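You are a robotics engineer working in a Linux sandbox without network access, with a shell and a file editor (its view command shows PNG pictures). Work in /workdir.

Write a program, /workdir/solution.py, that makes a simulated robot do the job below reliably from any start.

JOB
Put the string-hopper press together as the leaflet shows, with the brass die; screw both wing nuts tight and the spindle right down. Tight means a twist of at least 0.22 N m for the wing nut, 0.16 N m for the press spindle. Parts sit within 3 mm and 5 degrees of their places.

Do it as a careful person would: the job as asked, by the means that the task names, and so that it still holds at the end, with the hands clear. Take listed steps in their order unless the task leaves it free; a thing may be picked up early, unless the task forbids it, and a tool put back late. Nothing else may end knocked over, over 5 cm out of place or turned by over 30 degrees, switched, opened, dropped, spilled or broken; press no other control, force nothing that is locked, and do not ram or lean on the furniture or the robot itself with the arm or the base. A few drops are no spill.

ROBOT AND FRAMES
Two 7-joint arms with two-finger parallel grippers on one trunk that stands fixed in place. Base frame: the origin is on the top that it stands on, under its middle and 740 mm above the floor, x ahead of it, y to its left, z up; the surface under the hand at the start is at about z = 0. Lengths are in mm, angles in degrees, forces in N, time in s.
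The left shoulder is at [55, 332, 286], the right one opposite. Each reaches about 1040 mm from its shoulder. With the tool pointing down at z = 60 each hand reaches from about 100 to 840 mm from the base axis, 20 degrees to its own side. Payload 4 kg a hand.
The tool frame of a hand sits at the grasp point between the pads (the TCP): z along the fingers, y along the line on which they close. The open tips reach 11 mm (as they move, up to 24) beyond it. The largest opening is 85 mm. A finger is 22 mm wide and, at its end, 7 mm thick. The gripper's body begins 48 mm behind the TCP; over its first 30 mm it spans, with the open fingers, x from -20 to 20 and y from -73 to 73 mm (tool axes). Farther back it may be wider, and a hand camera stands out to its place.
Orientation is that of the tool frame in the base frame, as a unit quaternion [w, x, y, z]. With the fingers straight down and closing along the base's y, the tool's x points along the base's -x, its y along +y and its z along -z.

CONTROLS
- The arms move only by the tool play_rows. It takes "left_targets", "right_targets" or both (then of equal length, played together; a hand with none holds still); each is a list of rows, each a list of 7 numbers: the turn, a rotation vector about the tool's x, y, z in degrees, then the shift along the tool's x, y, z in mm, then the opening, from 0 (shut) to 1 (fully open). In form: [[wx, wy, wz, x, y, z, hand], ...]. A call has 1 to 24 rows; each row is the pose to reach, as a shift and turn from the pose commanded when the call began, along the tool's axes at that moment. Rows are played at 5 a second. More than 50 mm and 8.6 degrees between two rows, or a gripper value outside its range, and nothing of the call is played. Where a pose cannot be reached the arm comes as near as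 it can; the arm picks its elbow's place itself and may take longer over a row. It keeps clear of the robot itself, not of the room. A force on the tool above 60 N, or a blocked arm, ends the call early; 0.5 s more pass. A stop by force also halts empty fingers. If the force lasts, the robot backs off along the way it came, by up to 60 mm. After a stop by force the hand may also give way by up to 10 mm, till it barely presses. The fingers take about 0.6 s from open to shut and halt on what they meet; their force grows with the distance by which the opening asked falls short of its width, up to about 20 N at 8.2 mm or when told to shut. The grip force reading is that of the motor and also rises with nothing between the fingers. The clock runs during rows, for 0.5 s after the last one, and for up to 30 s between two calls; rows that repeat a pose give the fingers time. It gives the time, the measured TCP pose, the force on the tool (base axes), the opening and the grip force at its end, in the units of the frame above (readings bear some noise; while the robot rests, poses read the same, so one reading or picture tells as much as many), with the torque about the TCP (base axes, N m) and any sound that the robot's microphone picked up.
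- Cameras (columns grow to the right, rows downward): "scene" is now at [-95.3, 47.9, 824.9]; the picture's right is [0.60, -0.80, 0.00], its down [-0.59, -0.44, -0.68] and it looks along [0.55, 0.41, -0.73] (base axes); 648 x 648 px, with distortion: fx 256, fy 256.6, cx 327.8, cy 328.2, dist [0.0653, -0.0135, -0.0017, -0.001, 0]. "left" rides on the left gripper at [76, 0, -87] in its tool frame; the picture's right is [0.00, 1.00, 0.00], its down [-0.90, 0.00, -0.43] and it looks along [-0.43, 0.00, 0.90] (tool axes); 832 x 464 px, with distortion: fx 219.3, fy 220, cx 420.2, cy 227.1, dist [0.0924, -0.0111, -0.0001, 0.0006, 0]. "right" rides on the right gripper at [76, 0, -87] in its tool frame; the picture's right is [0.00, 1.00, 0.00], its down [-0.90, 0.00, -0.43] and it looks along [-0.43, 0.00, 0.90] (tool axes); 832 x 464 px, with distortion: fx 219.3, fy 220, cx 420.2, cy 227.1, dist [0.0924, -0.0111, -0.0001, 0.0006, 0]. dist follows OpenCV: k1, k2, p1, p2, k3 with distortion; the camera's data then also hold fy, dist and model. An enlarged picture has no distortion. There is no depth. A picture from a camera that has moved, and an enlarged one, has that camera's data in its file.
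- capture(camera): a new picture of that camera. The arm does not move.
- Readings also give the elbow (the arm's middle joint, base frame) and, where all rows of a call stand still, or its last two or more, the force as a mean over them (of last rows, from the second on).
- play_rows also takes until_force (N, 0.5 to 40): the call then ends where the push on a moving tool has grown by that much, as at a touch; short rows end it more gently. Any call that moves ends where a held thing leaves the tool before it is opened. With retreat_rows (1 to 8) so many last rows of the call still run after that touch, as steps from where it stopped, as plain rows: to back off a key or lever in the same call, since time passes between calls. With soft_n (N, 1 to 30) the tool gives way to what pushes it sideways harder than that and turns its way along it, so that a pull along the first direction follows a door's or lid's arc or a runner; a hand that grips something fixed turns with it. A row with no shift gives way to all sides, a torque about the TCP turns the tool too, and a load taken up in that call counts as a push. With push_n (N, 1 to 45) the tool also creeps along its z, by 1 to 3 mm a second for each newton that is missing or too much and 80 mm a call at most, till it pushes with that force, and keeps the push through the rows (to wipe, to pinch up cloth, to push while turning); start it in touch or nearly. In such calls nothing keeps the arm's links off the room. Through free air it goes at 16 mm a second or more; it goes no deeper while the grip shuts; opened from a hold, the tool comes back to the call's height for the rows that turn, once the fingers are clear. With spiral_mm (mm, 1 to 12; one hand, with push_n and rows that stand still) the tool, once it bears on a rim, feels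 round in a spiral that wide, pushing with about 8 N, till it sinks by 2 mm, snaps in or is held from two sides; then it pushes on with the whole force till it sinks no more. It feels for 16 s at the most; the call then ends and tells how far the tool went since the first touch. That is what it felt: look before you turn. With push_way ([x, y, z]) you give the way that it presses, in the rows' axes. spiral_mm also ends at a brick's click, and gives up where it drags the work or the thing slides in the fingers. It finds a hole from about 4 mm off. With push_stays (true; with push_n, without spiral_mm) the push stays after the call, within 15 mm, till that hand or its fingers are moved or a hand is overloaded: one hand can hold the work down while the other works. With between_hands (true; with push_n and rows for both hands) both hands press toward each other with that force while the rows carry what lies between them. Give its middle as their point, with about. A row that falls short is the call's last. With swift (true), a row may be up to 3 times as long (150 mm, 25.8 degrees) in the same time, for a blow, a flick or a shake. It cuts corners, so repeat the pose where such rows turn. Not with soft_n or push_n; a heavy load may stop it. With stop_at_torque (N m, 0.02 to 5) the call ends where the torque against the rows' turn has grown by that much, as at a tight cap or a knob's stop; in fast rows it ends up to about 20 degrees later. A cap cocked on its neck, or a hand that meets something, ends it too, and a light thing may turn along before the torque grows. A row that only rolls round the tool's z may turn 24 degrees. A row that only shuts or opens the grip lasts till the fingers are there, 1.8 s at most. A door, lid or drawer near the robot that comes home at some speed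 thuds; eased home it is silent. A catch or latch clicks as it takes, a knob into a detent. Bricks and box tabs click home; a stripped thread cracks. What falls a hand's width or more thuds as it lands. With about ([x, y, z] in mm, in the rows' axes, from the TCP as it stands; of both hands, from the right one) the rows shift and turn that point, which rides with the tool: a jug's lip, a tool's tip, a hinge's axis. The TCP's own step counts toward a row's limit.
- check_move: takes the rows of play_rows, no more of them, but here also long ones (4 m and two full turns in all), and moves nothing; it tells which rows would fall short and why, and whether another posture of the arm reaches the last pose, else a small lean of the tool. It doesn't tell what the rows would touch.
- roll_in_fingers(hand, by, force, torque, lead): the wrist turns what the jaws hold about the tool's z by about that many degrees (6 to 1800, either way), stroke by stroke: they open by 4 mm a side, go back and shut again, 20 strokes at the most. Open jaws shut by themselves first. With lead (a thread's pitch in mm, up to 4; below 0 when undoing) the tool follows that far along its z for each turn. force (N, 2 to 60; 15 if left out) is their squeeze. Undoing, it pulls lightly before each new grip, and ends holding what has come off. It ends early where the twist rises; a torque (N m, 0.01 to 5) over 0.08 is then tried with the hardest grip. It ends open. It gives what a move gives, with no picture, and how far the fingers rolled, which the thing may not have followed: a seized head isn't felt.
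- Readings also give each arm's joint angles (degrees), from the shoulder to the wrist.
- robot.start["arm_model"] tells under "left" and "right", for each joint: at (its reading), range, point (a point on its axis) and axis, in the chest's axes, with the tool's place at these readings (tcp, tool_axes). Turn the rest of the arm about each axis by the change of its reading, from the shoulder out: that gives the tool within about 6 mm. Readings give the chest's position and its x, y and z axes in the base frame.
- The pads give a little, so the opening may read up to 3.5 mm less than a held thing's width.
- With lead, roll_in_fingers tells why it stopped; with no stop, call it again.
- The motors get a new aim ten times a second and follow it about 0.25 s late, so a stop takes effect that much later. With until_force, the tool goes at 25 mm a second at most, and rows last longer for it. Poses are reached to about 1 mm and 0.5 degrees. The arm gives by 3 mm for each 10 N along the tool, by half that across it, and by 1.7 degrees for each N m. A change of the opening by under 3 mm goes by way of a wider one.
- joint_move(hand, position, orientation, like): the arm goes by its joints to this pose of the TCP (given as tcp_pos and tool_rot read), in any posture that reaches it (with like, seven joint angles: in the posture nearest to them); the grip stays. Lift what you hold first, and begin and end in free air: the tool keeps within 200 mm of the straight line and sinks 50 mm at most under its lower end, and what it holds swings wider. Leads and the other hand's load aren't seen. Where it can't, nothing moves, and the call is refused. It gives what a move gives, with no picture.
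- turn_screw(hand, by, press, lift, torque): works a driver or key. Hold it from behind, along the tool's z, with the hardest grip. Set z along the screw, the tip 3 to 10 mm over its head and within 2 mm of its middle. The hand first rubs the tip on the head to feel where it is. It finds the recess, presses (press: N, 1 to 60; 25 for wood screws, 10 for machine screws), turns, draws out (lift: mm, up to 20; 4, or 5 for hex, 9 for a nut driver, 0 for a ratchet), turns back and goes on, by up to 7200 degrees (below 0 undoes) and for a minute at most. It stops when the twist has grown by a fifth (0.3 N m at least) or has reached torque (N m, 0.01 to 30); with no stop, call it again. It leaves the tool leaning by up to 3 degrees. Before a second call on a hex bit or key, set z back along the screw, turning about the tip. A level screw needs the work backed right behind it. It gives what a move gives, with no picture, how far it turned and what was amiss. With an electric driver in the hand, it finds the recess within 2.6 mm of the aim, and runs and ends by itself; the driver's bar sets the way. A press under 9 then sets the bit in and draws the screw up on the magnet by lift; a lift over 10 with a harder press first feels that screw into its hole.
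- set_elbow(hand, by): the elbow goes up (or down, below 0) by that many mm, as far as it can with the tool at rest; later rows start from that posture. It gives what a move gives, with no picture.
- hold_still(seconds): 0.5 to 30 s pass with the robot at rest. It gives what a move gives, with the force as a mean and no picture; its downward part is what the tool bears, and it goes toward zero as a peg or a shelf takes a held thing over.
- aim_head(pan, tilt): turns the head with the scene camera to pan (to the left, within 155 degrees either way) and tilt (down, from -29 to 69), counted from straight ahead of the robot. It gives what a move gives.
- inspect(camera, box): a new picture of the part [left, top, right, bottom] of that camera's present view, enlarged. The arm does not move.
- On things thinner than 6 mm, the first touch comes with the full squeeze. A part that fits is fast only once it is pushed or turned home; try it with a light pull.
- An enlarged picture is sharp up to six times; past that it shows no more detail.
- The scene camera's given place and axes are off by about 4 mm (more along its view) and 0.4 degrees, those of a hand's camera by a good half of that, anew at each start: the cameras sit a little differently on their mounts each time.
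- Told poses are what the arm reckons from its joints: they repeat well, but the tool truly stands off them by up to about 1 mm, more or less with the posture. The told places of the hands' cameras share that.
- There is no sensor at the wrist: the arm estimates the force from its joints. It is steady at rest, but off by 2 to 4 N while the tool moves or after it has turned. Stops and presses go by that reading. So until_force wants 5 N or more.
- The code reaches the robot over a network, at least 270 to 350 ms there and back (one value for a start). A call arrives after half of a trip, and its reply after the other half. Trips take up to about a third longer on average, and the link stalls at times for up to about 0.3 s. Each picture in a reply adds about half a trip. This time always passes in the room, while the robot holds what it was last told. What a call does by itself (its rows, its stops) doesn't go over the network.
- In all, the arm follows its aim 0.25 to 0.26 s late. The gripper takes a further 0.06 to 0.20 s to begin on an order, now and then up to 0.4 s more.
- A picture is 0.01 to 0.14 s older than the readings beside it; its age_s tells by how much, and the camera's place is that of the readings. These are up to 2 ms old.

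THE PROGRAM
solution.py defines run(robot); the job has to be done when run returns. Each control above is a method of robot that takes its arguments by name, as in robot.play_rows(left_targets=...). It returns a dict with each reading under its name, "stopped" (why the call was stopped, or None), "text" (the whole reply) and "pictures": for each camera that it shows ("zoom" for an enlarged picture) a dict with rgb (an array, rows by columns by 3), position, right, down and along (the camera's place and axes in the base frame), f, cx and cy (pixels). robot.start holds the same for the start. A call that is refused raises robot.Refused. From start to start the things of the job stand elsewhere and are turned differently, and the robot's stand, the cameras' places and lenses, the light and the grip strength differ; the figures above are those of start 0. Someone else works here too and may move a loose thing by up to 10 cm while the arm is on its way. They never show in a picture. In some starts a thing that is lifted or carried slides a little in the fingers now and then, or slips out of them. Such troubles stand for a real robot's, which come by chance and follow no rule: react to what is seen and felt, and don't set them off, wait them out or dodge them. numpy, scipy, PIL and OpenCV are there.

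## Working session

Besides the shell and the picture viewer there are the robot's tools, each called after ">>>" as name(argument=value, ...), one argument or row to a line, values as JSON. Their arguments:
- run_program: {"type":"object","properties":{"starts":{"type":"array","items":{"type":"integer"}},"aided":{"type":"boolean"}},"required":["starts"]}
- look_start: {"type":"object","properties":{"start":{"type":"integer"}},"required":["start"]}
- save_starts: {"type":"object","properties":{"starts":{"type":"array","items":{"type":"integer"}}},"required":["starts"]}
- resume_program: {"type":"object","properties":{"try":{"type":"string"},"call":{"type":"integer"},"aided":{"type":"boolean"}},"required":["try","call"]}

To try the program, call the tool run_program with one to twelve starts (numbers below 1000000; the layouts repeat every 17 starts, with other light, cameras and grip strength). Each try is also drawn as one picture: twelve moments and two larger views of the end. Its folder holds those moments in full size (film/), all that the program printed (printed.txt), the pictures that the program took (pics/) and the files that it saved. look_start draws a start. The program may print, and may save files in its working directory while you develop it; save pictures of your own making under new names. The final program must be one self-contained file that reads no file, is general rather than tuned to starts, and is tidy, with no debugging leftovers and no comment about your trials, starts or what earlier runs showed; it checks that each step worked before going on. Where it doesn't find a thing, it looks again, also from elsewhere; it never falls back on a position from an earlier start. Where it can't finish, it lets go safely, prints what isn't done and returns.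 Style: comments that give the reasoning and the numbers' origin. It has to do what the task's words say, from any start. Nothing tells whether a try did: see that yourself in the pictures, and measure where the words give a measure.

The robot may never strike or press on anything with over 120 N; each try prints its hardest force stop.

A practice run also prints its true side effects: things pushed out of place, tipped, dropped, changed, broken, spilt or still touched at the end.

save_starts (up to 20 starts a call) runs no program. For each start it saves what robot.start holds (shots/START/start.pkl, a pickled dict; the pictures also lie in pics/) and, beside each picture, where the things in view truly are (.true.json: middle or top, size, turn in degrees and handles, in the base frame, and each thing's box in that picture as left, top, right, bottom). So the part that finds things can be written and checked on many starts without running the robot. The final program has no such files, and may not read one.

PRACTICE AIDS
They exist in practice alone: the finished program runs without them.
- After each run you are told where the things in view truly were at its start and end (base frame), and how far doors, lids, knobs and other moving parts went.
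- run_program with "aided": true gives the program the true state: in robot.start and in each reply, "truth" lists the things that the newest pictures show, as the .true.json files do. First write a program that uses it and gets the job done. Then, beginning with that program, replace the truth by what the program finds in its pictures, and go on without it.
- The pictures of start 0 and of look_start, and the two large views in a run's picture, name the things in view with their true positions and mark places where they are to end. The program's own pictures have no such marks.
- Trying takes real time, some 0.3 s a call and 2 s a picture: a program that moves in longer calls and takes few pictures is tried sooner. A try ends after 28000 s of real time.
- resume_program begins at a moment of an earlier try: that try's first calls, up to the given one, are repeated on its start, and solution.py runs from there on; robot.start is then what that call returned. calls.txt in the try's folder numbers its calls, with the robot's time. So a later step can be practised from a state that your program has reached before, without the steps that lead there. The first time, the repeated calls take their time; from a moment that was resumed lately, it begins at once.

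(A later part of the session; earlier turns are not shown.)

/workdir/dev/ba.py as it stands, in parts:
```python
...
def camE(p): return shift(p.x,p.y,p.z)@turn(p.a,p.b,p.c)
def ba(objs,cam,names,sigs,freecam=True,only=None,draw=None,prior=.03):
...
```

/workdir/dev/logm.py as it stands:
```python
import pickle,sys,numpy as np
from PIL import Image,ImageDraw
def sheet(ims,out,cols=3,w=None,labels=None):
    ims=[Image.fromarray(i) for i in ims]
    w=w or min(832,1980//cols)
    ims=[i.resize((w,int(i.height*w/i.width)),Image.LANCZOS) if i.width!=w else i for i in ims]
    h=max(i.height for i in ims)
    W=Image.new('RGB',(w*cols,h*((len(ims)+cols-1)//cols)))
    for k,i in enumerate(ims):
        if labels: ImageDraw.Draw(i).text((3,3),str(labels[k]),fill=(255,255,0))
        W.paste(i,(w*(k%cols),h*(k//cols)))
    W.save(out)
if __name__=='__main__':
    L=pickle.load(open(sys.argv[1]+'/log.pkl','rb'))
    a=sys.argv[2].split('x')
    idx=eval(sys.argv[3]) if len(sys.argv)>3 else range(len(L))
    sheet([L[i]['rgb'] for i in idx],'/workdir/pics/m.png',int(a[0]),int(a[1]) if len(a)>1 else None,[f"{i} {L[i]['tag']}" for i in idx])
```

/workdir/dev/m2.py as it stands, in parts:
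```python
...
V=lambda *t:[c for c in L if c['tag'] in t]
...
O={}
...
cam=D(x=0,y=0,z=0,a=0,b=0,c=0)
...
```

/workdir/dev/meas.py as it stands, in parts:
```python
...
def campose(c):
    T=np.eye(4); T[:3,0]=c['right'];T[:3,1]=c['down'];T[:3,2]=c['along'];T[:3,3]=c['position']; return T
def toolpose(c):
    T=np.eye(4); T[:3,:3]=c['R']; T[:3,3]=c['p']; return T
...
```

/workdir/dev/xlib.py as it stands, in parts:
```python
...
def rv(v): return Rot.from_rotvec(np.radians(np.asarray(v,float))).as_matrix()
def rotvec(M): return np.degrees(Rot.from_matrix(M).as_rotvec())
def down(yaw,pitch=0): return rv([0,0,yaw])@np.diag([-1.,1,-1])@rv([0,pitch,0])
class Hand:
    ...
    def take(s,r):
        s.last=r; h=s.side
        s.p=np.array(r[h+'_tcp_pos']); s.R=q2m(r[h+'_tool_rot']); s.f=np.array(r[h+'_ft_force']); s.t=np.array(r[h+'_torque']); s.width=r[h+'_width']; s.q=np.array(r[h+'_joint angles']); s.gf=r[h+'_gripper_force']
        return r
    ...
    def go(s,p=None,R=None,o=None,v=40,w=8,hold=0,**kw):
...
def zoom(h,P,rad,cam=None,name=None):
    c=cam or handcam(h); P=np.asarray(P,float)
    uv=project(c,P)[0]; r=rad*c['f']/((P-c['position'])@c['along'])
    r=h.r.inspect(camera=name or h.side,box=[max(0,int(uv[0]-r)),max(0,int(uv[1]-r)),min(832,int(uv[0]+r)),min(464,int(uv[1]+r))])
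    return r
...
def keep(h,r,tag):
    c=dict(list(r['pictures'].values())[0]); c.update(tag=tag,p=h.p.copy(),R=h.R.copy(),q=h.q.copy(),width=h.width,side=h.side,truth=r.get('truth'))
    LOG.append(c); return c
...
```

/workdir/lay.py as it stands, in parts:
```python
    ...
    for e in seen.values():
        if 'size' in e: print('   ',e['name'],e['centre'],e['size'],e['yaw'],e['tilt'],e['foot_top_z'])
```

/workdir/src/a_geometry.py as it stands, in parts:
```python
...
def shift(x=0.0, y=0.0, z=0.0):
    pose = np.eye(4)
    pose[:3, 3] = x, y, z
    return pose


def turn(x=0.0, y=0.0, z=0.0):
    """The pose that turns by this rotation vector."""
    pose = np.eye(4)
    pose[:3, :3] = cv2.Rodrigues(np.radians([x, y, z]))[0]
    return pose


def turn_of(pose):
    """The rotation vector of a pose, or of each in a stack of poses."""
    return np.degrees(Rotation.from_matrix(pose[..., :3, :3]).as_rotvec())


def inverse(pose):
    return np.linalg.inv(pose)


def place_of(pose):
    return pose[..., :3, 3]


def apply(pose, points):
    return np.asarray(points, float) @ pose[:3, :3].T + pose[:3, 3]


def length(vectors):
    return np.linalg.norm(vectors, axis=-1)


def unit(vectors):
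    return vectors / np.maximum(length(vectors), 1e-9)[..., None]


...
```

View /workdir/pics/m.png

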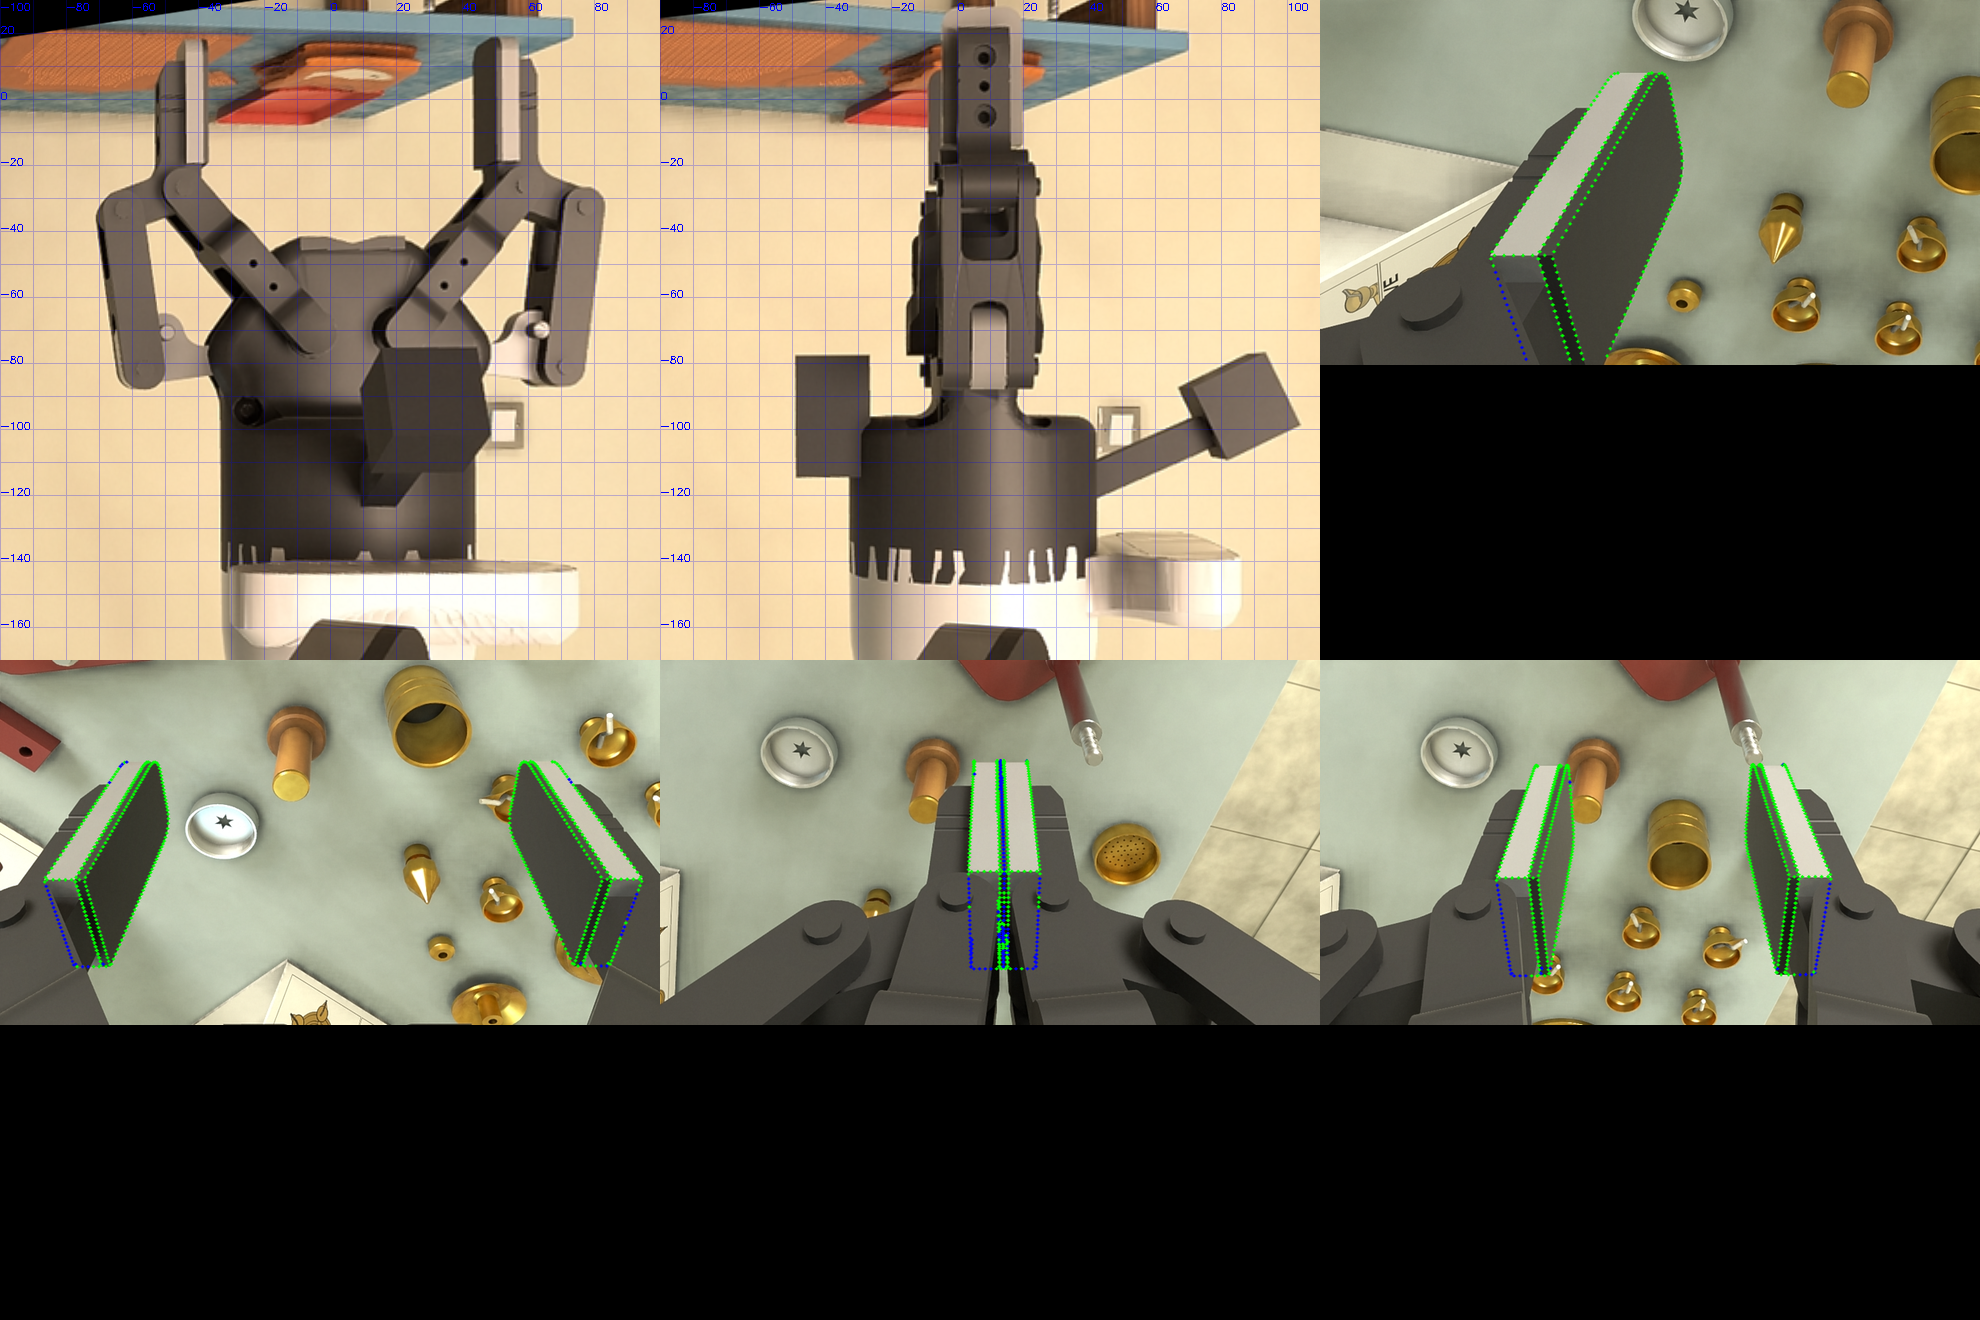

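```bash
cd /workdir/dev && cat > m5.py <<'E'
exec(open('/workdir/dev/meas.py').read())
L=pickle.load(open('/workdir/runs/007_start2/log.pkl','rb'))
L5=pickle.load(open('/workdir/runs/005_start2/log.pkl','rb'))
st=pickle.load(open('/workdir/shots/2/start.pkl','rb'))
m=st['arm_model']['left']
def fk(q,m=m,st=st):
    T=np.eye(4)
    for a,p,d in zip(m['axis'],m['point'],np.array(q)-m['at']): T=T@shift(*p)@turn(*unit(np.array(a))*d)@shift(*-np.array(p))
    E=np.eye(4); E[:3,:3]=np.array(m['tool_axes']).T; E[:3,3]=m['tcp']
    C=np.eye(4); C[:3,:3]=np.array(st['chest axes']).T; C[:3,3]=st['chest position']
    return C@T@E
last=None
for c in L+L5[:19]:
    mm=inverse(toolpose(c))@campose(c)
    if last is None or length(c['position']-last)>.15:
        print(c['tag'][:6],c['p'],c['position'],place_of(mm),turn_of(mm),'base',c['position']-apply(toolpose(c),[75.6,-.4,-87]),'fk',place_of(fk(c['q']))-c['p'],turn_of(fk(c['q'])@inverse(toolpose(c))))
    last=c['position']
E
python3 m5.py
```

```text
ring [419.3 640.4 240.1] [343.4 639.5 327.1] [ 75.73  -0.77 -87.15] [-20.06 -19.87  88.43] base [-0.13 -0.37  0.15] fk [ 0.16 -0.36 -0.51] [-0.06  0.04 -0.07]
stand [419.3 640.4 240.1] [343.3 639.4 327.2] [ 75.83  -0.87 -87.25] [-20.08 -19.87  88.42] base [-0.23 -0.47  0.25] fk [ 0.16 -0.36 -0.51] [-0.06  0.04 -0.07]
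stand [560.2 600.1 240.1] [546.2 674.4 327. ] [ 75.49  -0.62 -87.  ] [-19.92 -19.92  88.29] base [-0.2  -0.14 -0.  ] fk [ 0.45 -0.28  0.45] [ 0.01 -0.06 -0.09]
ring [479.8 429.9 240.1] [553.8 442.3 327.4] [ 75.39   0.17 -86.99] [-20.08 -20.08  88.15] base [-0.11 -0.6  -0.01] fk [ 0.01  0.04 -0.19] [0.02 0.06 0.09]
stand [379.5 299.9 240. ] [405.4 227.8 326.6] [ 76.41   0.18 -86.78] [-20.14 -20.05  88.23] base [-0.27 -0.96 -0.23] fk [ 0.08 -0.66 -0.01] [0.06 0.01 0.01]
ring [290.  520.1 239.9] [302.9 594.  326.9] [ 74.66   0.15 -87.31] [-19.83 -19.99  88.37] base [ 0.38 -1.02  0.31] fk [ 0.25 -0.14  0.14] [ 0.06  0.03 -0.06]
stand [290.  520.1 239.9] [302.9 593.9 327.1] [ 74.56   0.17 -87.51] [-19.82 -19.96  88.4 ] base [ 0.38 -1.12  0.51] fk [ 0.25 -0.14  0.14] [ 0.06  0.03 -0.06]
press  [299.3 620.  240.1] [223.3 619.7 326.8] [ 76.    -0.49 -86.7 ] [-20.02 -19.87  88.45] base [-0.4 -0.1 -0.3] fk [-0.08 -0.07 -0.61] [ 0.02  0.04 -0.09]
brass  [379.5 760.5 240.5] [341.8 824.6 327.4] [ 74.75  -0.75 -86.57] [-19.96 -19.93  88.24] base [ 0.12 -0.91 -0.44] fk [ 0.36 -0.26  0.09] [-0.   -0.07  0.05]
press  [379.5 760.5 240.5] [341.7 824.4 327.5] [ 74.62  -0.94 -86.67] [-19.97 -19.92  88.22] base [ 0.02 -1.11 -0.34] fk [ 0.36 -0.26  0.09] [-0.   -0.07  0.05]
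ring [369.7 229.9 239.9] [298.2 255.  327.1] [ 75.98  -0.48 -87.03] [-19.97 -19.88  88.34] base [-0.38  0.06  0.03] fk [0.02 0.32 0.09] [0.   0.03 0.12]
ring [407.3 489.2 330.5] [331.  488.5 417.2] [ 76.13  -0.72 -86.85] [-19.99 -19.87  88.32] base [-0.53 -0.32 -0.15] fk [ 0.08  0.21 -0.16] [ 0.06 -0.01  0.01]
ring [407.1 489.3 330.3] [387.1 561.7 417.3] [ 75.25  -0.54 -86.88] [-19.91 -19.94  88.3 ] base [-0.04 -0.37 -0.12] fk [ 0.15 -0.12  0.2 ] [ 0.01 -0.04 -0.03]
ring [406.8 488.9 330.5] [471.5 526.5 417.4] [ 74.95   0.17 -86.79] [-20.   -19.93  88.2 ] base [-0.27 -0.82 -0.21] fk [-0.04 -0.39  0.19] [ 0.01 -0.08 -0.07]
ring [406.6 488.6 330.1] [459.6 435.1 417.4] [ 75.79   0.12 -86.88] [-20.17 -19.98  88.2 ] base [-0.23 -0.5  -0.12] fk [ 0.12 -0.06 -0.05] [-0.   -0.   -0.04]
ring [406.9 488.8 330.2] [368.6 423.1 417.1] [ 76.07  -0.27 -86.88] [-20.08 -19.88  88.23] base [-0.34 -0.34 -0.12] fk [-0.03  0.31 -0.36] [-0.01  0.02  0.01]
```

```bash
cd /workdir/dev && cat > m6.py <<'E'
__name__='x'
exec(open('/workdir/dev/m2.py').read())
c0,ps=pickle.load(open('ba2.pkl','rb')); cam.update(c0)
for n in O: O[n]['p'].update(ps[n])
names=['stand','piston','barrel','die','nut']
ba(O,cam,names,[.5,.5,.5,.3],prior=.1,only=['x','y','yaw'])
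mount=[inverse(toolpose(c))@campose(c) for c in V('fingers')+[L5[15],L5[16]]]
M=np.eye(4); M[:3,3]=np.mean([place_of(m) for m in mount],0); M[:3,:3]=Rotation.from_matrix([m[:3,:3] for m in mount]).mean().as_matrix()
for c in L+L5:
    T=toolpose(c)@M; c['right'],c['down'],c['along'],c['position']=T[:3].T
ba(O,cam,names,[.7,.5,.5,.5,.5,.3],prior=.1,only=['x','y','yaw'])
print(M@camE(cam), turn_of(inverse(turn(y=-25.46)@turn(z=90))@M@camE(cam)))
E
python3 m6.py | sed -E "s/'(r|z|h|a': [0-9][0-9]|w)[^}]*\} \[/} [/"
```

```text
cam {'x': -1.896, 'y': 0.414, 'z': 3.02, 'a': -0.049, 'b': -0.041, 'c': 0.293}
stand {'x': 405.77, 'y': 488.17, 'yaw': -83.23, } [0.16, 0.13, 0.15, 0.17, 0.24, 0.14, 0.08, 0.15, 0.09, 0.15, 0.2, 0.39, 0.39, 0.22, 0.17, 0.35, 0.07, 0.23, 0.22, 0.23, 0.12, 0.06, 0.17, 0.16, 0.13, 0.14, 0.43, 0.25, 0.28, 0.47, 0.33, 0.21]
piston {'x': 537.21, 'y': 612.01, } [0.2, 0.18, 0.07, 0.28, 0.19, 0.31, 0.38]
barrel {'x': 508.25, 'y': 702.84, } [0.19, 0.16, 0.1, 0.14, 0.24]
die {'x': 437.78, 'y': 775.43, } [0.28, 0.07, 0.14]
nut {'x': 191.08, 'y': 514.41, 'yaw': 8.78, } [0.23, 0.16, 0.25, 0.08, 0.09]
cam {'x': -1.785, 'y': 0.87, 'z': 2.922, 'a': 0.002, 'b': -0.047, 'c': 0.342}
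stand {'x': 406.41, 'y': 488.38, 'yaw': -83.24, } [0.21, 0.15, 0.29, 0.19, 0.15, 0.08, 0.37, 0.46, 0.24, 0.39, 0.34, 0.27, 0.24, 0.14, 0.1, 0.29, 0.11, 0.26, 0.07, 0.22, 0.13, 0.08, 0.09, 0.33, 0.18, 0.15, 0.32, 0.21, 0.23, 0.47, 0.3, 0.14]
piston {'x': 537.92, 'y': 612.38, } [0.18, 0.18, 0.54, 0.2, 0.07, 0.46, 0.38]
barrel {'x': 508.86, 'y': 703.1, } [0.22, 0.15, 0.48, 0.14, 0.17]
die {'x': 438.11, 'y': 776.01, } [0.1, 0.29, 0.1]
nut {'x': 191.93, 'y': 514.45, 'yaw': 8.85, } [0.37, 0.14, 0.19, 0.41, 0.34]
[[ -0.    -0.9   -0.43  73.63]
 [  1.    -0.     0.    -2.18]
 [ -0.    -0.43   0.9  -84.7 ]
 [  0.     0.     0.     1.  ]] [-0.01  0.03  0.26]
```

```bash
cd /workdir/dev && cat >> xlib.py <<'E'
def tip(w): return 11.4-43.3+np.sqrt(57.15**2-(w/2-5.4)**2)
def tr(h,*names):
    print('   truth',[(t['name'],t['centre'],t['yaw'],t['tilt'],{k:v for k,v in t.items() if k not in ('name','centre','yaw','tilt','size','box','foot_top_z')}) for t in h.last['truth'] if any(n in t['name'] for n in names)])
def show(s,tag=''):
    extra=[l for l in s.last['text'].split('\n') if not l.startswith(('left_','right_','time','chest','head')) and 'joints allow' not in l]
    print(tag,'t',s.last.get('time'),'p',s.p,'dp',s.p-s.cp,'dR',rotvec(s.R@s.cR.T).round(1),'F',s.f,'T',s.t,'w',s.width,s.gf,'q7',s.q[6],'stop',s.last['stopped'],extra)
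Hand.show=show
def look(h,r=45): return keep(h,zoom(h,h.p+h.R@[0,0,15],r),'hand')
def pick(L,xy,yaw,w,zt,name,zup=270):
    L.go([*L.cp[:2],zup]); L.go([*xy,zup],down(yaw),o=min(85,w+20)/85,v=30); L.go([*xy,zt+tip(w)+40]); L.go([*xy,zt+tip(w)],v=8); L.show('at '+name)
    L.go(o=0,hold=3); L.show('grip'); look(L); L.go([*xy,zup],v=25); L.show('up'); look(L); L.take(L.r.hold_still(seconds=.5)); tr(L,name)
def put(L,xy,yaw,w,z,zin,name):
    L.go([*xy,L.cp[2]],down(yaw),v=30); L.go([*xy,z+zin+25],v=20); L.go([*xy,z+zin+4],v=5,hold=1); L.show('over'); look(L)
    L.go([*xy,z-3],v=2,until_force=7); L.show('down'); tr(L,name,'stand')
def free(L,w,name):
    L.go(o=(w+12)/85,hold=3); L.show('open'); L.go(L.cp+[0,0,40],v=10); look(L); L.take(L.r.hold_still(seconds=.5)); tr(L,name,'stand')
E
cat > x4.py <<'E'
def run(robot):
    L=Hand(robot,'left'); R=Hand(robot,'right')
    R.go([420,-200,380])
    S=np.array([406.5,488.5]); yaw=-83.24; u=rv([0,0,yaw])[:2,0]
    pick(L,[438.1,776],-60,58,7.5,'brass die'); put(L,S,yaw-45,58,66+7.5+tip(58),6,'brass die'); free(L,58,'brass die')
    pick(L,[508.9,703.1],-50,51,30,'barrel'); put(L,S,yaw-45,51,69+30+tip(51),13,'barrel'); free(L,51,'barrel')
    pick(L,[537.9,612.4],-50,24,58,'piston',300); put(L,S,yaw-45,24,69+58+tip(24),56,'piston'); free(L,24,'piston')
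    pick(L,[497.8,356.2],46.7-180,26,2,'bridge'); put(L,S,yaw,26,169+2+tip(26),25,'bridge'); free(L,26,'bridge')
    pick(L,[241,436],157-180,19,1.5,'nut'); put(L,S+72*u,yaw,19,185+1.5+tip(19),9,'nut'); look(L)
E
cat xlib.py x4.py > ../solution.py
```

```text
(no output)
```

>>> run_program(
  starts=[2],
  aided=true,
)

```text
start 2: the program ran to its end; ended at 155 s after 89 calls; force stops 0; side effects: none; picture: runs/008_start2/film.png
truly, at the start (base frame, mm): press stand middle [407.0, 489.0, 97.0], turned -83.0 degrees; brass die middle [438.0, 776.0, 8.0], turned 157.0 degrees; press barrel middle [509.0, 703.0, 28.0], turned 13.0 degrees; wooden piston middle [538.0, 612.0, 36.0], turned -102.0 degrees; press bridge middle [498.0, 356.0, 11.0], turned 47.0 degrees; wing nut middle [192.0, 515.0, 12.0], turned 9.0 degrees; wing nut middle [241.0, 436.0, 12.0], turned 157.0 degrees; press spindle middle [295.0, 198.0, 13.0], turned 69.0 degrees; leaflet middle [252.0, -124.0, 133.0], turned -135.0 degrees; leaflet middle [615.0, 216.0, 133.0], turned -136.0 degrees; brown mailer left lid wing middle [184.0, 137.0, 2.0], turned to 0.0 degrees (shut 90.0, open 0.0); brown mailer tuck flap middle [166.0, 4.0, 2.0], turned to -0.0 degrees (shut 90.0, open 0.0); spindle holder middle [318.0, 325.0, 26.0], turned -135.0 degrees; brown mailer lid middle [108.0, 62.0, 2.0], turned to -0.0 degrees (shut 90.0, open 0.0); brown mailer left back ear middle [129.0, 206.0, 2.0], turned to 0.0 degrees (shut 90.0, open 0.0); star die middle [626.0, 548.0, 8.0], turned 45.0 degrees
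truly, at the end (base frame, mm): press stand middle [398.0, 478.0, 97.0], turned -76.0 degrees; brass die middle [444.0, 776.0, 8.0], turned 154.0 degrees; press barrel middle [465.0, 681.0, 26.0], turned -66.0 degrees; wooden piston middle [378.0, 463.0, 83.0], turned -163.0 degrees; press bridge middle [518.0, 576.0, 13.0], turned 75.0 degrees; wing nut middle [192.0, 515.0, 12.0], turned 9.0 degrees; wing nut middle [241.0, 436.0, 12.0], turned 157.0 degrees; press spindle middle [295.0, 198.0, 13.0], turned 69.0 degrees; spindle holder middle [318.0, 325.0, 26.0], turned -135.0 degrees; leaflet middle [615.0, 216.0, 133.0], turned -136.0 degrees; star die middle [626.0, 548.0, 8.0], turned 45.0 degrees; leaflet middle [252.0, -124.0, 133.0], turned -135.0 degrees; brown mailer left inner wall middle [123.0, 321.0, 2.0], turned to 0.0 degrees (shut 90.0, open 0.0); brown mailer left wall top middle [99.0, 297.0, 2.0], turned to 0.0 degrees (shut 90.0, open 0.0); brown mailer left back ear middle [129.0, 206.0, 2.0], turned to 0.0 degrees (shut 90.0, open 0.0); brown mailer left lid wing middle [184.0, 137.0, 2.0], turned to 0.0 degrees (shut 90.0, open 0.0)
truly, parts that move: brown mailer left lid wing turns from 90 (shut) to 0 (open) degrees: 0 at the start, 0 to 0 on the way, 0 at the end; brown mailer tuck flap turns from 90 (shut) to 0 (open) degrees: -0 at the start, -0 to -0 on the way, -0 at the end; brown mailer lid turns from 90 (shut) to 0 (open) degrees: -0 at the start, -0 to -0 on the way, -0 at the end; brown mailer left back ear turns from 90 (shut) to 0 (open) degrees: 0 at the start, 0 to 0 on the way, 0 at the end; brown mailer left inner wall turns from 90 (shut) to 0 (open) degrees: 0 at the start, 0 to 0 on the way, 0 at the end; brown mailer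 left wall top turns from 90 (shut) to 0 (open) degrees: 0 at the start, 0 to 0 on the way, 0 at the end; brown mailer left outer wall turns from 90 (shut) to 0 (open) degrees: -0 at the start, -0 to -0 on the way, -0 at the end; brown mailer left front ear turns from 90 (shut) to 0 (open) degrees: -0 at the start, -0 to -0 on the way, -0 at the end
t 108.5 p [497.7 356.   27.3] dp [-0.1  -0.2   0.56] dR [ 0.2 -0.4 -0. ] F [ 0.3 -1.1  0.7] T [0.11 0.15 0.05] w 25.8 23.1 q7 -48.6 stop None []
up t 111.9 p [495.8 356.2 270. ] dp [-2.  0.  0.] dR [ 0.  -0.4 -0.3] F [ 0.6 -1.5 -5.6] T [0.22 0.07 0.21] w 25.8 22.7 q7 -45.5 stop None []
   truth [('press bridge', [497.0, 356.0, 254.0], 46.0, 0, {})]
over t 119.1 p [405.8 489.  224.7] dp [-0.7   0.5  -0.04] dR [ 0.2 -0.2 -0.3] F [-1.  -1.3 -4.6] T [ 0.13 -0.16  0.17] w 25.8 22.5 q7 -69.5 stop None []
down t 122.6 p [406.4 488.7 207.6] dp [0. 0. 0.] dR [0. 0. 0.] F [ 0.7  1.5 -2.9] T [-0.11  0.07 -0.14] w 25.8 23.1 q7 -69.1 stop stopped in row 11 (left hand): the force on the tool changed by as much as was asked; the commanded pose now lies on the row's line, as far along as the tool got ["stopped in row 11 (left hand): the force on the tool changed by as much as was asked; the commanded pose now lies on the row's line, as far along as the tool got"]
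   truth [('press stand', [398.0, 478.0, 97.0], -76.0, 0, {}), ('press bridge', [407.0, 490.0, 191.0], 96.0, 10, {})]
open t 124.4 p [405.5 488.4 207.4] dp [-0.9 -0.3 -0.2] dR [0. 0. 0.] F [0.9 0.9 0.4] T [0.04 0.12 0.  ] w 38.0 0.1 q7 -69.1 stop None []
   truth [('press stand', [398.0, 478.0, 97.0], -76.0, 0, {}), ('press bridge', [518.0, 576.0, 13.0], 75.0, 90, {})]
at nut t 138.5 p [243.1 436.9  72.1] dp [ 2.1  0.9 45.5] dR [-0.3  0.2  0. ] F [-2.   1.3  1.5] T [-0.18 -0.31 -0.05] w 38.8 0.0 q7 -38.1 stop None ['left hand out of reach, approached as far as the arm can: row 2 (row 2: joint 4 at its end (1 is at the shoulder); short by 7.0 mm and 0.0 degrees)']
grip t 140.4 p [243.9 437.4  72.4] dp [ 2.9  1.4 45.8] dR [-0.2  0.  -0.1] F [-0.7 -0.4  1.7] T [-0.07 -0.02  0.03] w 0.0 18.1 q7 -38.2 stop None []
up t 143.7 p [245.4 438.3 316.2] dp [ 4.4  2.3 46.2] dR [-0.3  0.3 -0.1] F [-1.8  0.4  0.5] T [-0.02 -0.32 -0.12] w 0.0 18.8 q7 -63.7 stop None []
   truth [('wing nut', [192.0, 515.0, 12.0], 9.0, 0, {}), ('wing nut', [241.0, 436.0, 12.0], 157.0, 0, {})]
over t 151.1 p [418.8 419.4 268.6] dp [ 3.82  2.4  44.  ] dR [-0.1  0.2  0.2] F [0.  1.4 0.6] T [-0.07  0.    0.03] w 0.0 18.6 q7 -36.9 stop None []
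down t 153.9 p [419.1 419.7 253.2] dp [ 4.12  2.7  44.6 ] dR [-0.1  0.2  0.2] F [-0.9 -0.1 -1.3] T [-0.09 -0.26 -0.05] w 0.0 18.6 q7 -35.9 stop None []
   truth [('press stand', [398.0, 478.0, 97.0], -76.0, 0, {}), ('wing nut', [192.0, 515.0, 12.0], 9.0, 0, {}), ('wing nut', [241.0, 436.0, 12.0], 157.0, 0, {})]
```

```bash
cd /workdir; cat runs/008_start2/printed.txt | head -48; python3 dev/logm.py runs/008_start2 4
```

```text
at brass die t 10.9 p [437.5 776.4  27.4] dp [-0.6   0.4  -0.25] dR [ 0.1 -0.1 -0.1] F [ 0.6  1.3 -0.8] T [-0.08  0.23 -0.07] w 78.3 0.1 q7 -59.8 stop None []
grip t 12.9 p [437.7 776.3  28.6] dp [-0.4   0.3   0.95] dR [ 0.2 -0.1 -0.1] F [0.9 0.6 1.9] T [-0.06  0.23 -0.14] w 57.8 22.9 q7 -59.8 stop None []
up t 15.6 p [439.  777.3 172.5] dp [0. 0. 0.] dR [0. 0. 0.] F [0.  0.9 0.6] T [-0.03 -0.01 -0.17] w 0.0 18.6 q7 -61.7 stop stopped in row 8 (left hand): the held thing left the tool; the commanded pose is now the measured one ['stopped in row 8 (left hand): the held thing left the tool; the commanded pose is now the measured one']
   truth [('brass die', [444.0, 776.0, 8.0], 154.0, 0, {})]
over t 23.7 p [404.9 487.2 102.5] dp [-1.6  -1.3  -1.15] dR [-0.5  0.4 -0.1] F [ 1.8 -0.2 -1.2] T [ 0.13  0.18 -0.07] w 0.0 18.8 q7 -27.4 stop None []
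down t 26.3 p [405.3 487.4  90.5] dp [-1.2  -1.1  -0.15] dR [-0.5  0.4 -0.1] F [-0.5  0.   4.5] T [-0.07  0.07 -0.04] w 0.0 13.2 q7 -27.5 stop None []
   truth [('press stand', [398.0, 478.0, 97.0], -76.0, 0, {}), ('brass die', [444.0, 776.0, 8.0], 154.0, 0, {})]
open t 28.3 p [405.1 487.4  89.2] dp [-1.4  -1.1  -1.45] dR [-0.2  0.1 -0.1] F [-0.1  0.4  0.2] T [-0.09  0.02 -0.07] w 69.9 0.0 q7 -27.6 stop None []
   truth [('press stand', [398.0, 478.0, 97.0], -76.0, 0, {}), ('brass die', [444.0, 776.0, 8.0], 154.0, 0, {})]
at barrel t 40.8 p [507.9 701.   50.7] dp [-1.  -2.1 -0.9] dR [-0.5  0.1 -0.2] F [-1.1  0.2  4.5] T [-0.23 -0.08  0.11] w 76.4 1.1 q7 -79.4 stop None []
grip t 43.1 p [507.9 701.3  48.6] dp [-1.  -1.8 -3. ] dR [-0.4  0.2 -0.1] F [-2.   0.4  0.8] T [-0.1  -0.4  -0.03] w 0.0 18.2 q7 -79.4 stop None []
up t 46.4 p [507.7 703.  267.6] dp [-1.2 -0.1 -2.4] dR [-0.4  0.2 -0.1] F [0.6 0.1 0.5] T [-0.07  0.01 -0.08] w 0.0 18.2 q7 -83.1 stop None []
   truth [('press barrel', [465.0, 681.0, 26.0], -66.0, 90, {})]
over t 55.0 p [405.3 487.  136.3] dp [-1.2 -1.5 -1.3] dR [-0.2  0.3 -0.2] F [-1.2 -0.4 -1.3] T [ 0.   -0.26  0.02] w 0.0 18.9 q7 -26.7 stop None []
down t 58.4 p [405.  487.2 115.6] dp [-1.5 -1.3 -2. ] dR [-0.2  0.3 -0.2] F [1.  1.9 0.4] T [-0.3   0.13 -0.02] w 0.0 18.6 q7 -27.8 stop None []
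   truth [('press stand', [398.0, 478.0, 97.0], -76.0, 0, {}), ('press barrel', [465.0, 681.0, 26.0], -66.0, 90, {})]
open t 60.7 p [405.2 487.2 115.8] dp [-1.3 -1.3 -1.8] dR [-0.2  0.3 -0.2] F [0.4 1.3 0.5] T [-0.26  0.02  0.09] w 63.1 0.2 q7 -27.8 stop None []
   truth [('press stand', [398.0, 478.0, 97.0], -76.0, 0, {}), ('press barrel', [465.0, 681.0, 26.0], -66.0, 90, {})]
at piston t 72.3 p [536.4 610.7  80.2] dp [-1.5  -1.7  -2.67] dR [-0.6  0.4 -0.1] F [-0.7  0.5  1.8] T [-0.11  0.02  0.03] w 44.1 0.1 q7 -89.8 stop None []
grip t 74.3 p [536.4 610.6  80.2] dp [-1.5  -1.8  -2.67] dR [-0.5  0.3 -0.1] F [-1.9  0.3  1.6] T [-0.08 -0.26  0.05] w 23.6 22.5 q7 -89.8 stop None []
up t 77.4 p [536.1 612.5 296.8] dp [-1.8  0.1 -3.2] dR [-0.5  0.3 -0.1] F [-1.4  0.  -0.7] T [ 0.02 -0.27 -0.15] w 23.6 22.8 q7 -93.1 stop None []
   truth [('wooden piston', [536.0, 613.0, 253.0], -102.0, 0, {})]
over t 85.5 p [405.4 487.8 210.6] dp [-1.1  -0.7  -1.27] dR [-0.5  0.4  0.2] F [ 0.7  0.4 -0.4] T [0.09 0.14 0.07] w 23.6 23.0 q7 -26.9 stop None []
down t 94.2 p [405.7 487.1 151.8] dp [0. 0. 0.] dR [0. 0. 0.] F [-0.3 -1.5 -0.4] T [ 0.18 -0.03  0.13] w 23.6 22.9 q7 -27.9 stop stopped in row 10 (left hand): the force on the tool changed by as much as was asked; the commanded pose now lies on the row's line, as far along as the tool got ["stopped in row 10 (left hand): the force on the tool changed by as much as was asked; the commanded pose now lies on the row's line, as far along as the tool got"]
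   truth [('press stand', [398.0, 478.0, 97.0], -76.0, 0, {}), ('wooden piston', [407.0, 488.0, 108.0], 180.0, 0, {})]
open t 96.0 p [405.7 487.1 151.8] dp [0. 0. 0.] dR [0. 0. 0.] F [ 0.2 -1.  -0.7] T [ 0.15 -0.05  0.13] w 36.9 0.2 q7 -27.9 stop None []
   truth [('press stand', [398.0, 478.0, 97.0], -76.0, 0, {}), ('wooden piston', [380.0, 463.0, 82.0], 178.0, 73, {})]
at bridge t 106.5 p [497.7 356.   27.1] dp [-0.1  -0.2   0.36] dR [ 0.  -0.4 -0.2] F [ 0.4 -1.1  0.3] T [ 0.12 -0.03  0.08] w 45.6 0.1 q7 -48.5 stop None []
grip t 108.5 p [497.7 356.   27.3] dp [-0.1  -0.2   0.56] dR [ 0.2 -0.4 -0. ] F [ 0.3 -1.1  0.7] T [0.11 0.15 0.05] w 25.8 23.1 q7 -48.6 stop None []
up t 111.9 p [495.8 356.2 270. ] dp [-2.  0.  0.] dR [ 0.  -0.4 -0.3] F [ 0.6 -1.5 -5.6] T [0.22 0.07 0.21] w 25.8 22.7 q7 -45.5 stop None []
   truth [('press bridge', [497.0, 356.0, 254.0], 46.0, 0, {})]
over t 119.1 p [405.8 489.  224.7] dp [-0.7   0.5  -0.04] dR [ 0.2 -0.2 -0.3] F [-1.  -1.3 -4.6] T [ 0.13 -0.16  0.17] w 25.8 22.5 q7 -69.5 stop None []
down t 122.6 p [406.4 488.7 207.6] dp [0. 0. 0.] dR [0. 0. 0.] F [ 0.7  1.5 -2.9] T [-0.11  0.07 -0.14] w 25.8 23.1 q7 -69.1 stop stopped in row 11 (left hand): the force on the tool changed by as much as was asked; the commanded pose now lies on the row's line, as far along as the tool got ["stopped in row 11 (left hand): the force on the tool changed by as much as was asked; the commanded pose now lies on the row's line, as far along as the tool got"]
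   truth [('press stand', [398.0, 478.0, 97.0], -76.0, 0, {}), ('press bridge', [407.0, 490.0, 191.0], 96.0, 10, {})]
open t 124.4 p [405.5 488.4 207.4] dp [-0.9 -0.3 -0.2] dR [0. 0. 0.] F [0.9 0.9 0.4] T [0.04 0.12 0.  ] w 38.0 0.1 q7 -69.1 stop None []
   truth [('press stand', [398.0, 478.0, 97.0], -76.0, 0, {}), ('press bridge', [518.0, 576.0, 13.0], 75.0, 90, {})]
at nut t 138.5 p [243.1 436.9  72.1] dp [ 2.1  0.9 45.5] dR [-0.3  0.2  0. ] F [-2.   1.3  1.5] T [-0.18 -0.31 -0.05] w 38.8 0.0 q7 -38.1 stop None ['left hand out of reach, approached as far as the arm can: row 2 (row 2: joint 4 at its end (1 is at the shoulder); short by 7.0 mm and 0.0 degrees)']
grip t 140.4 p [243.9 437.4  72.4] dp [ 2.9  1.4 45.8] dR [-0.2  0.  -0.1] F [-0.7 -0.4  1.7] T [-0.07 -0.02  0.03] w 0.0 18.1 q7 -38.2 stop None []
up t 143.7 p [245.4 438.3 316.2] dp [ 4.4  2.3 46.2] dR [-0.3  0.3 -0.1] F [-1.8  0.4  0.5] T [-0.02 -0.32 -0.12] w 0.0 18.8 q7 -63.7 stop None []
   truth [('wing nut', [192.0, 515.0, 12.0], 9.0, 0, {}), ('wing nut', [241.0, 436.0, 12.0], 157.0, 0, {})]
over t 151.1 p [418.8 419.4 268.6] dp [ 3.82  2.4  44.  ] dR [-0.1  0.2  0.2] F [0.  1.4 0.6] T [-0.07  0.    0.03] w 0.0 18.6 q7 -36.9 stop None []
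down t 153.9 p [419.1 419.7 253.2] dp [ 4.12  2.7  44.6 ] dR [-0.1  0.2  0.2] F [-0.9 -0.1 -1.3] T [-0.09 -0.26 -0.05] w 0.0 18.6 q7 -35.9 stop None []
   truth [('press stand', [398.0, 478.0, 97.0], -76.0, 0, {}), ('wing nut', [192.0, 515.0, 12.0], 9.0, 0, {}), ('wing nut', [241.0, 436.0, 12.0], 157.0, 0, {})]
```

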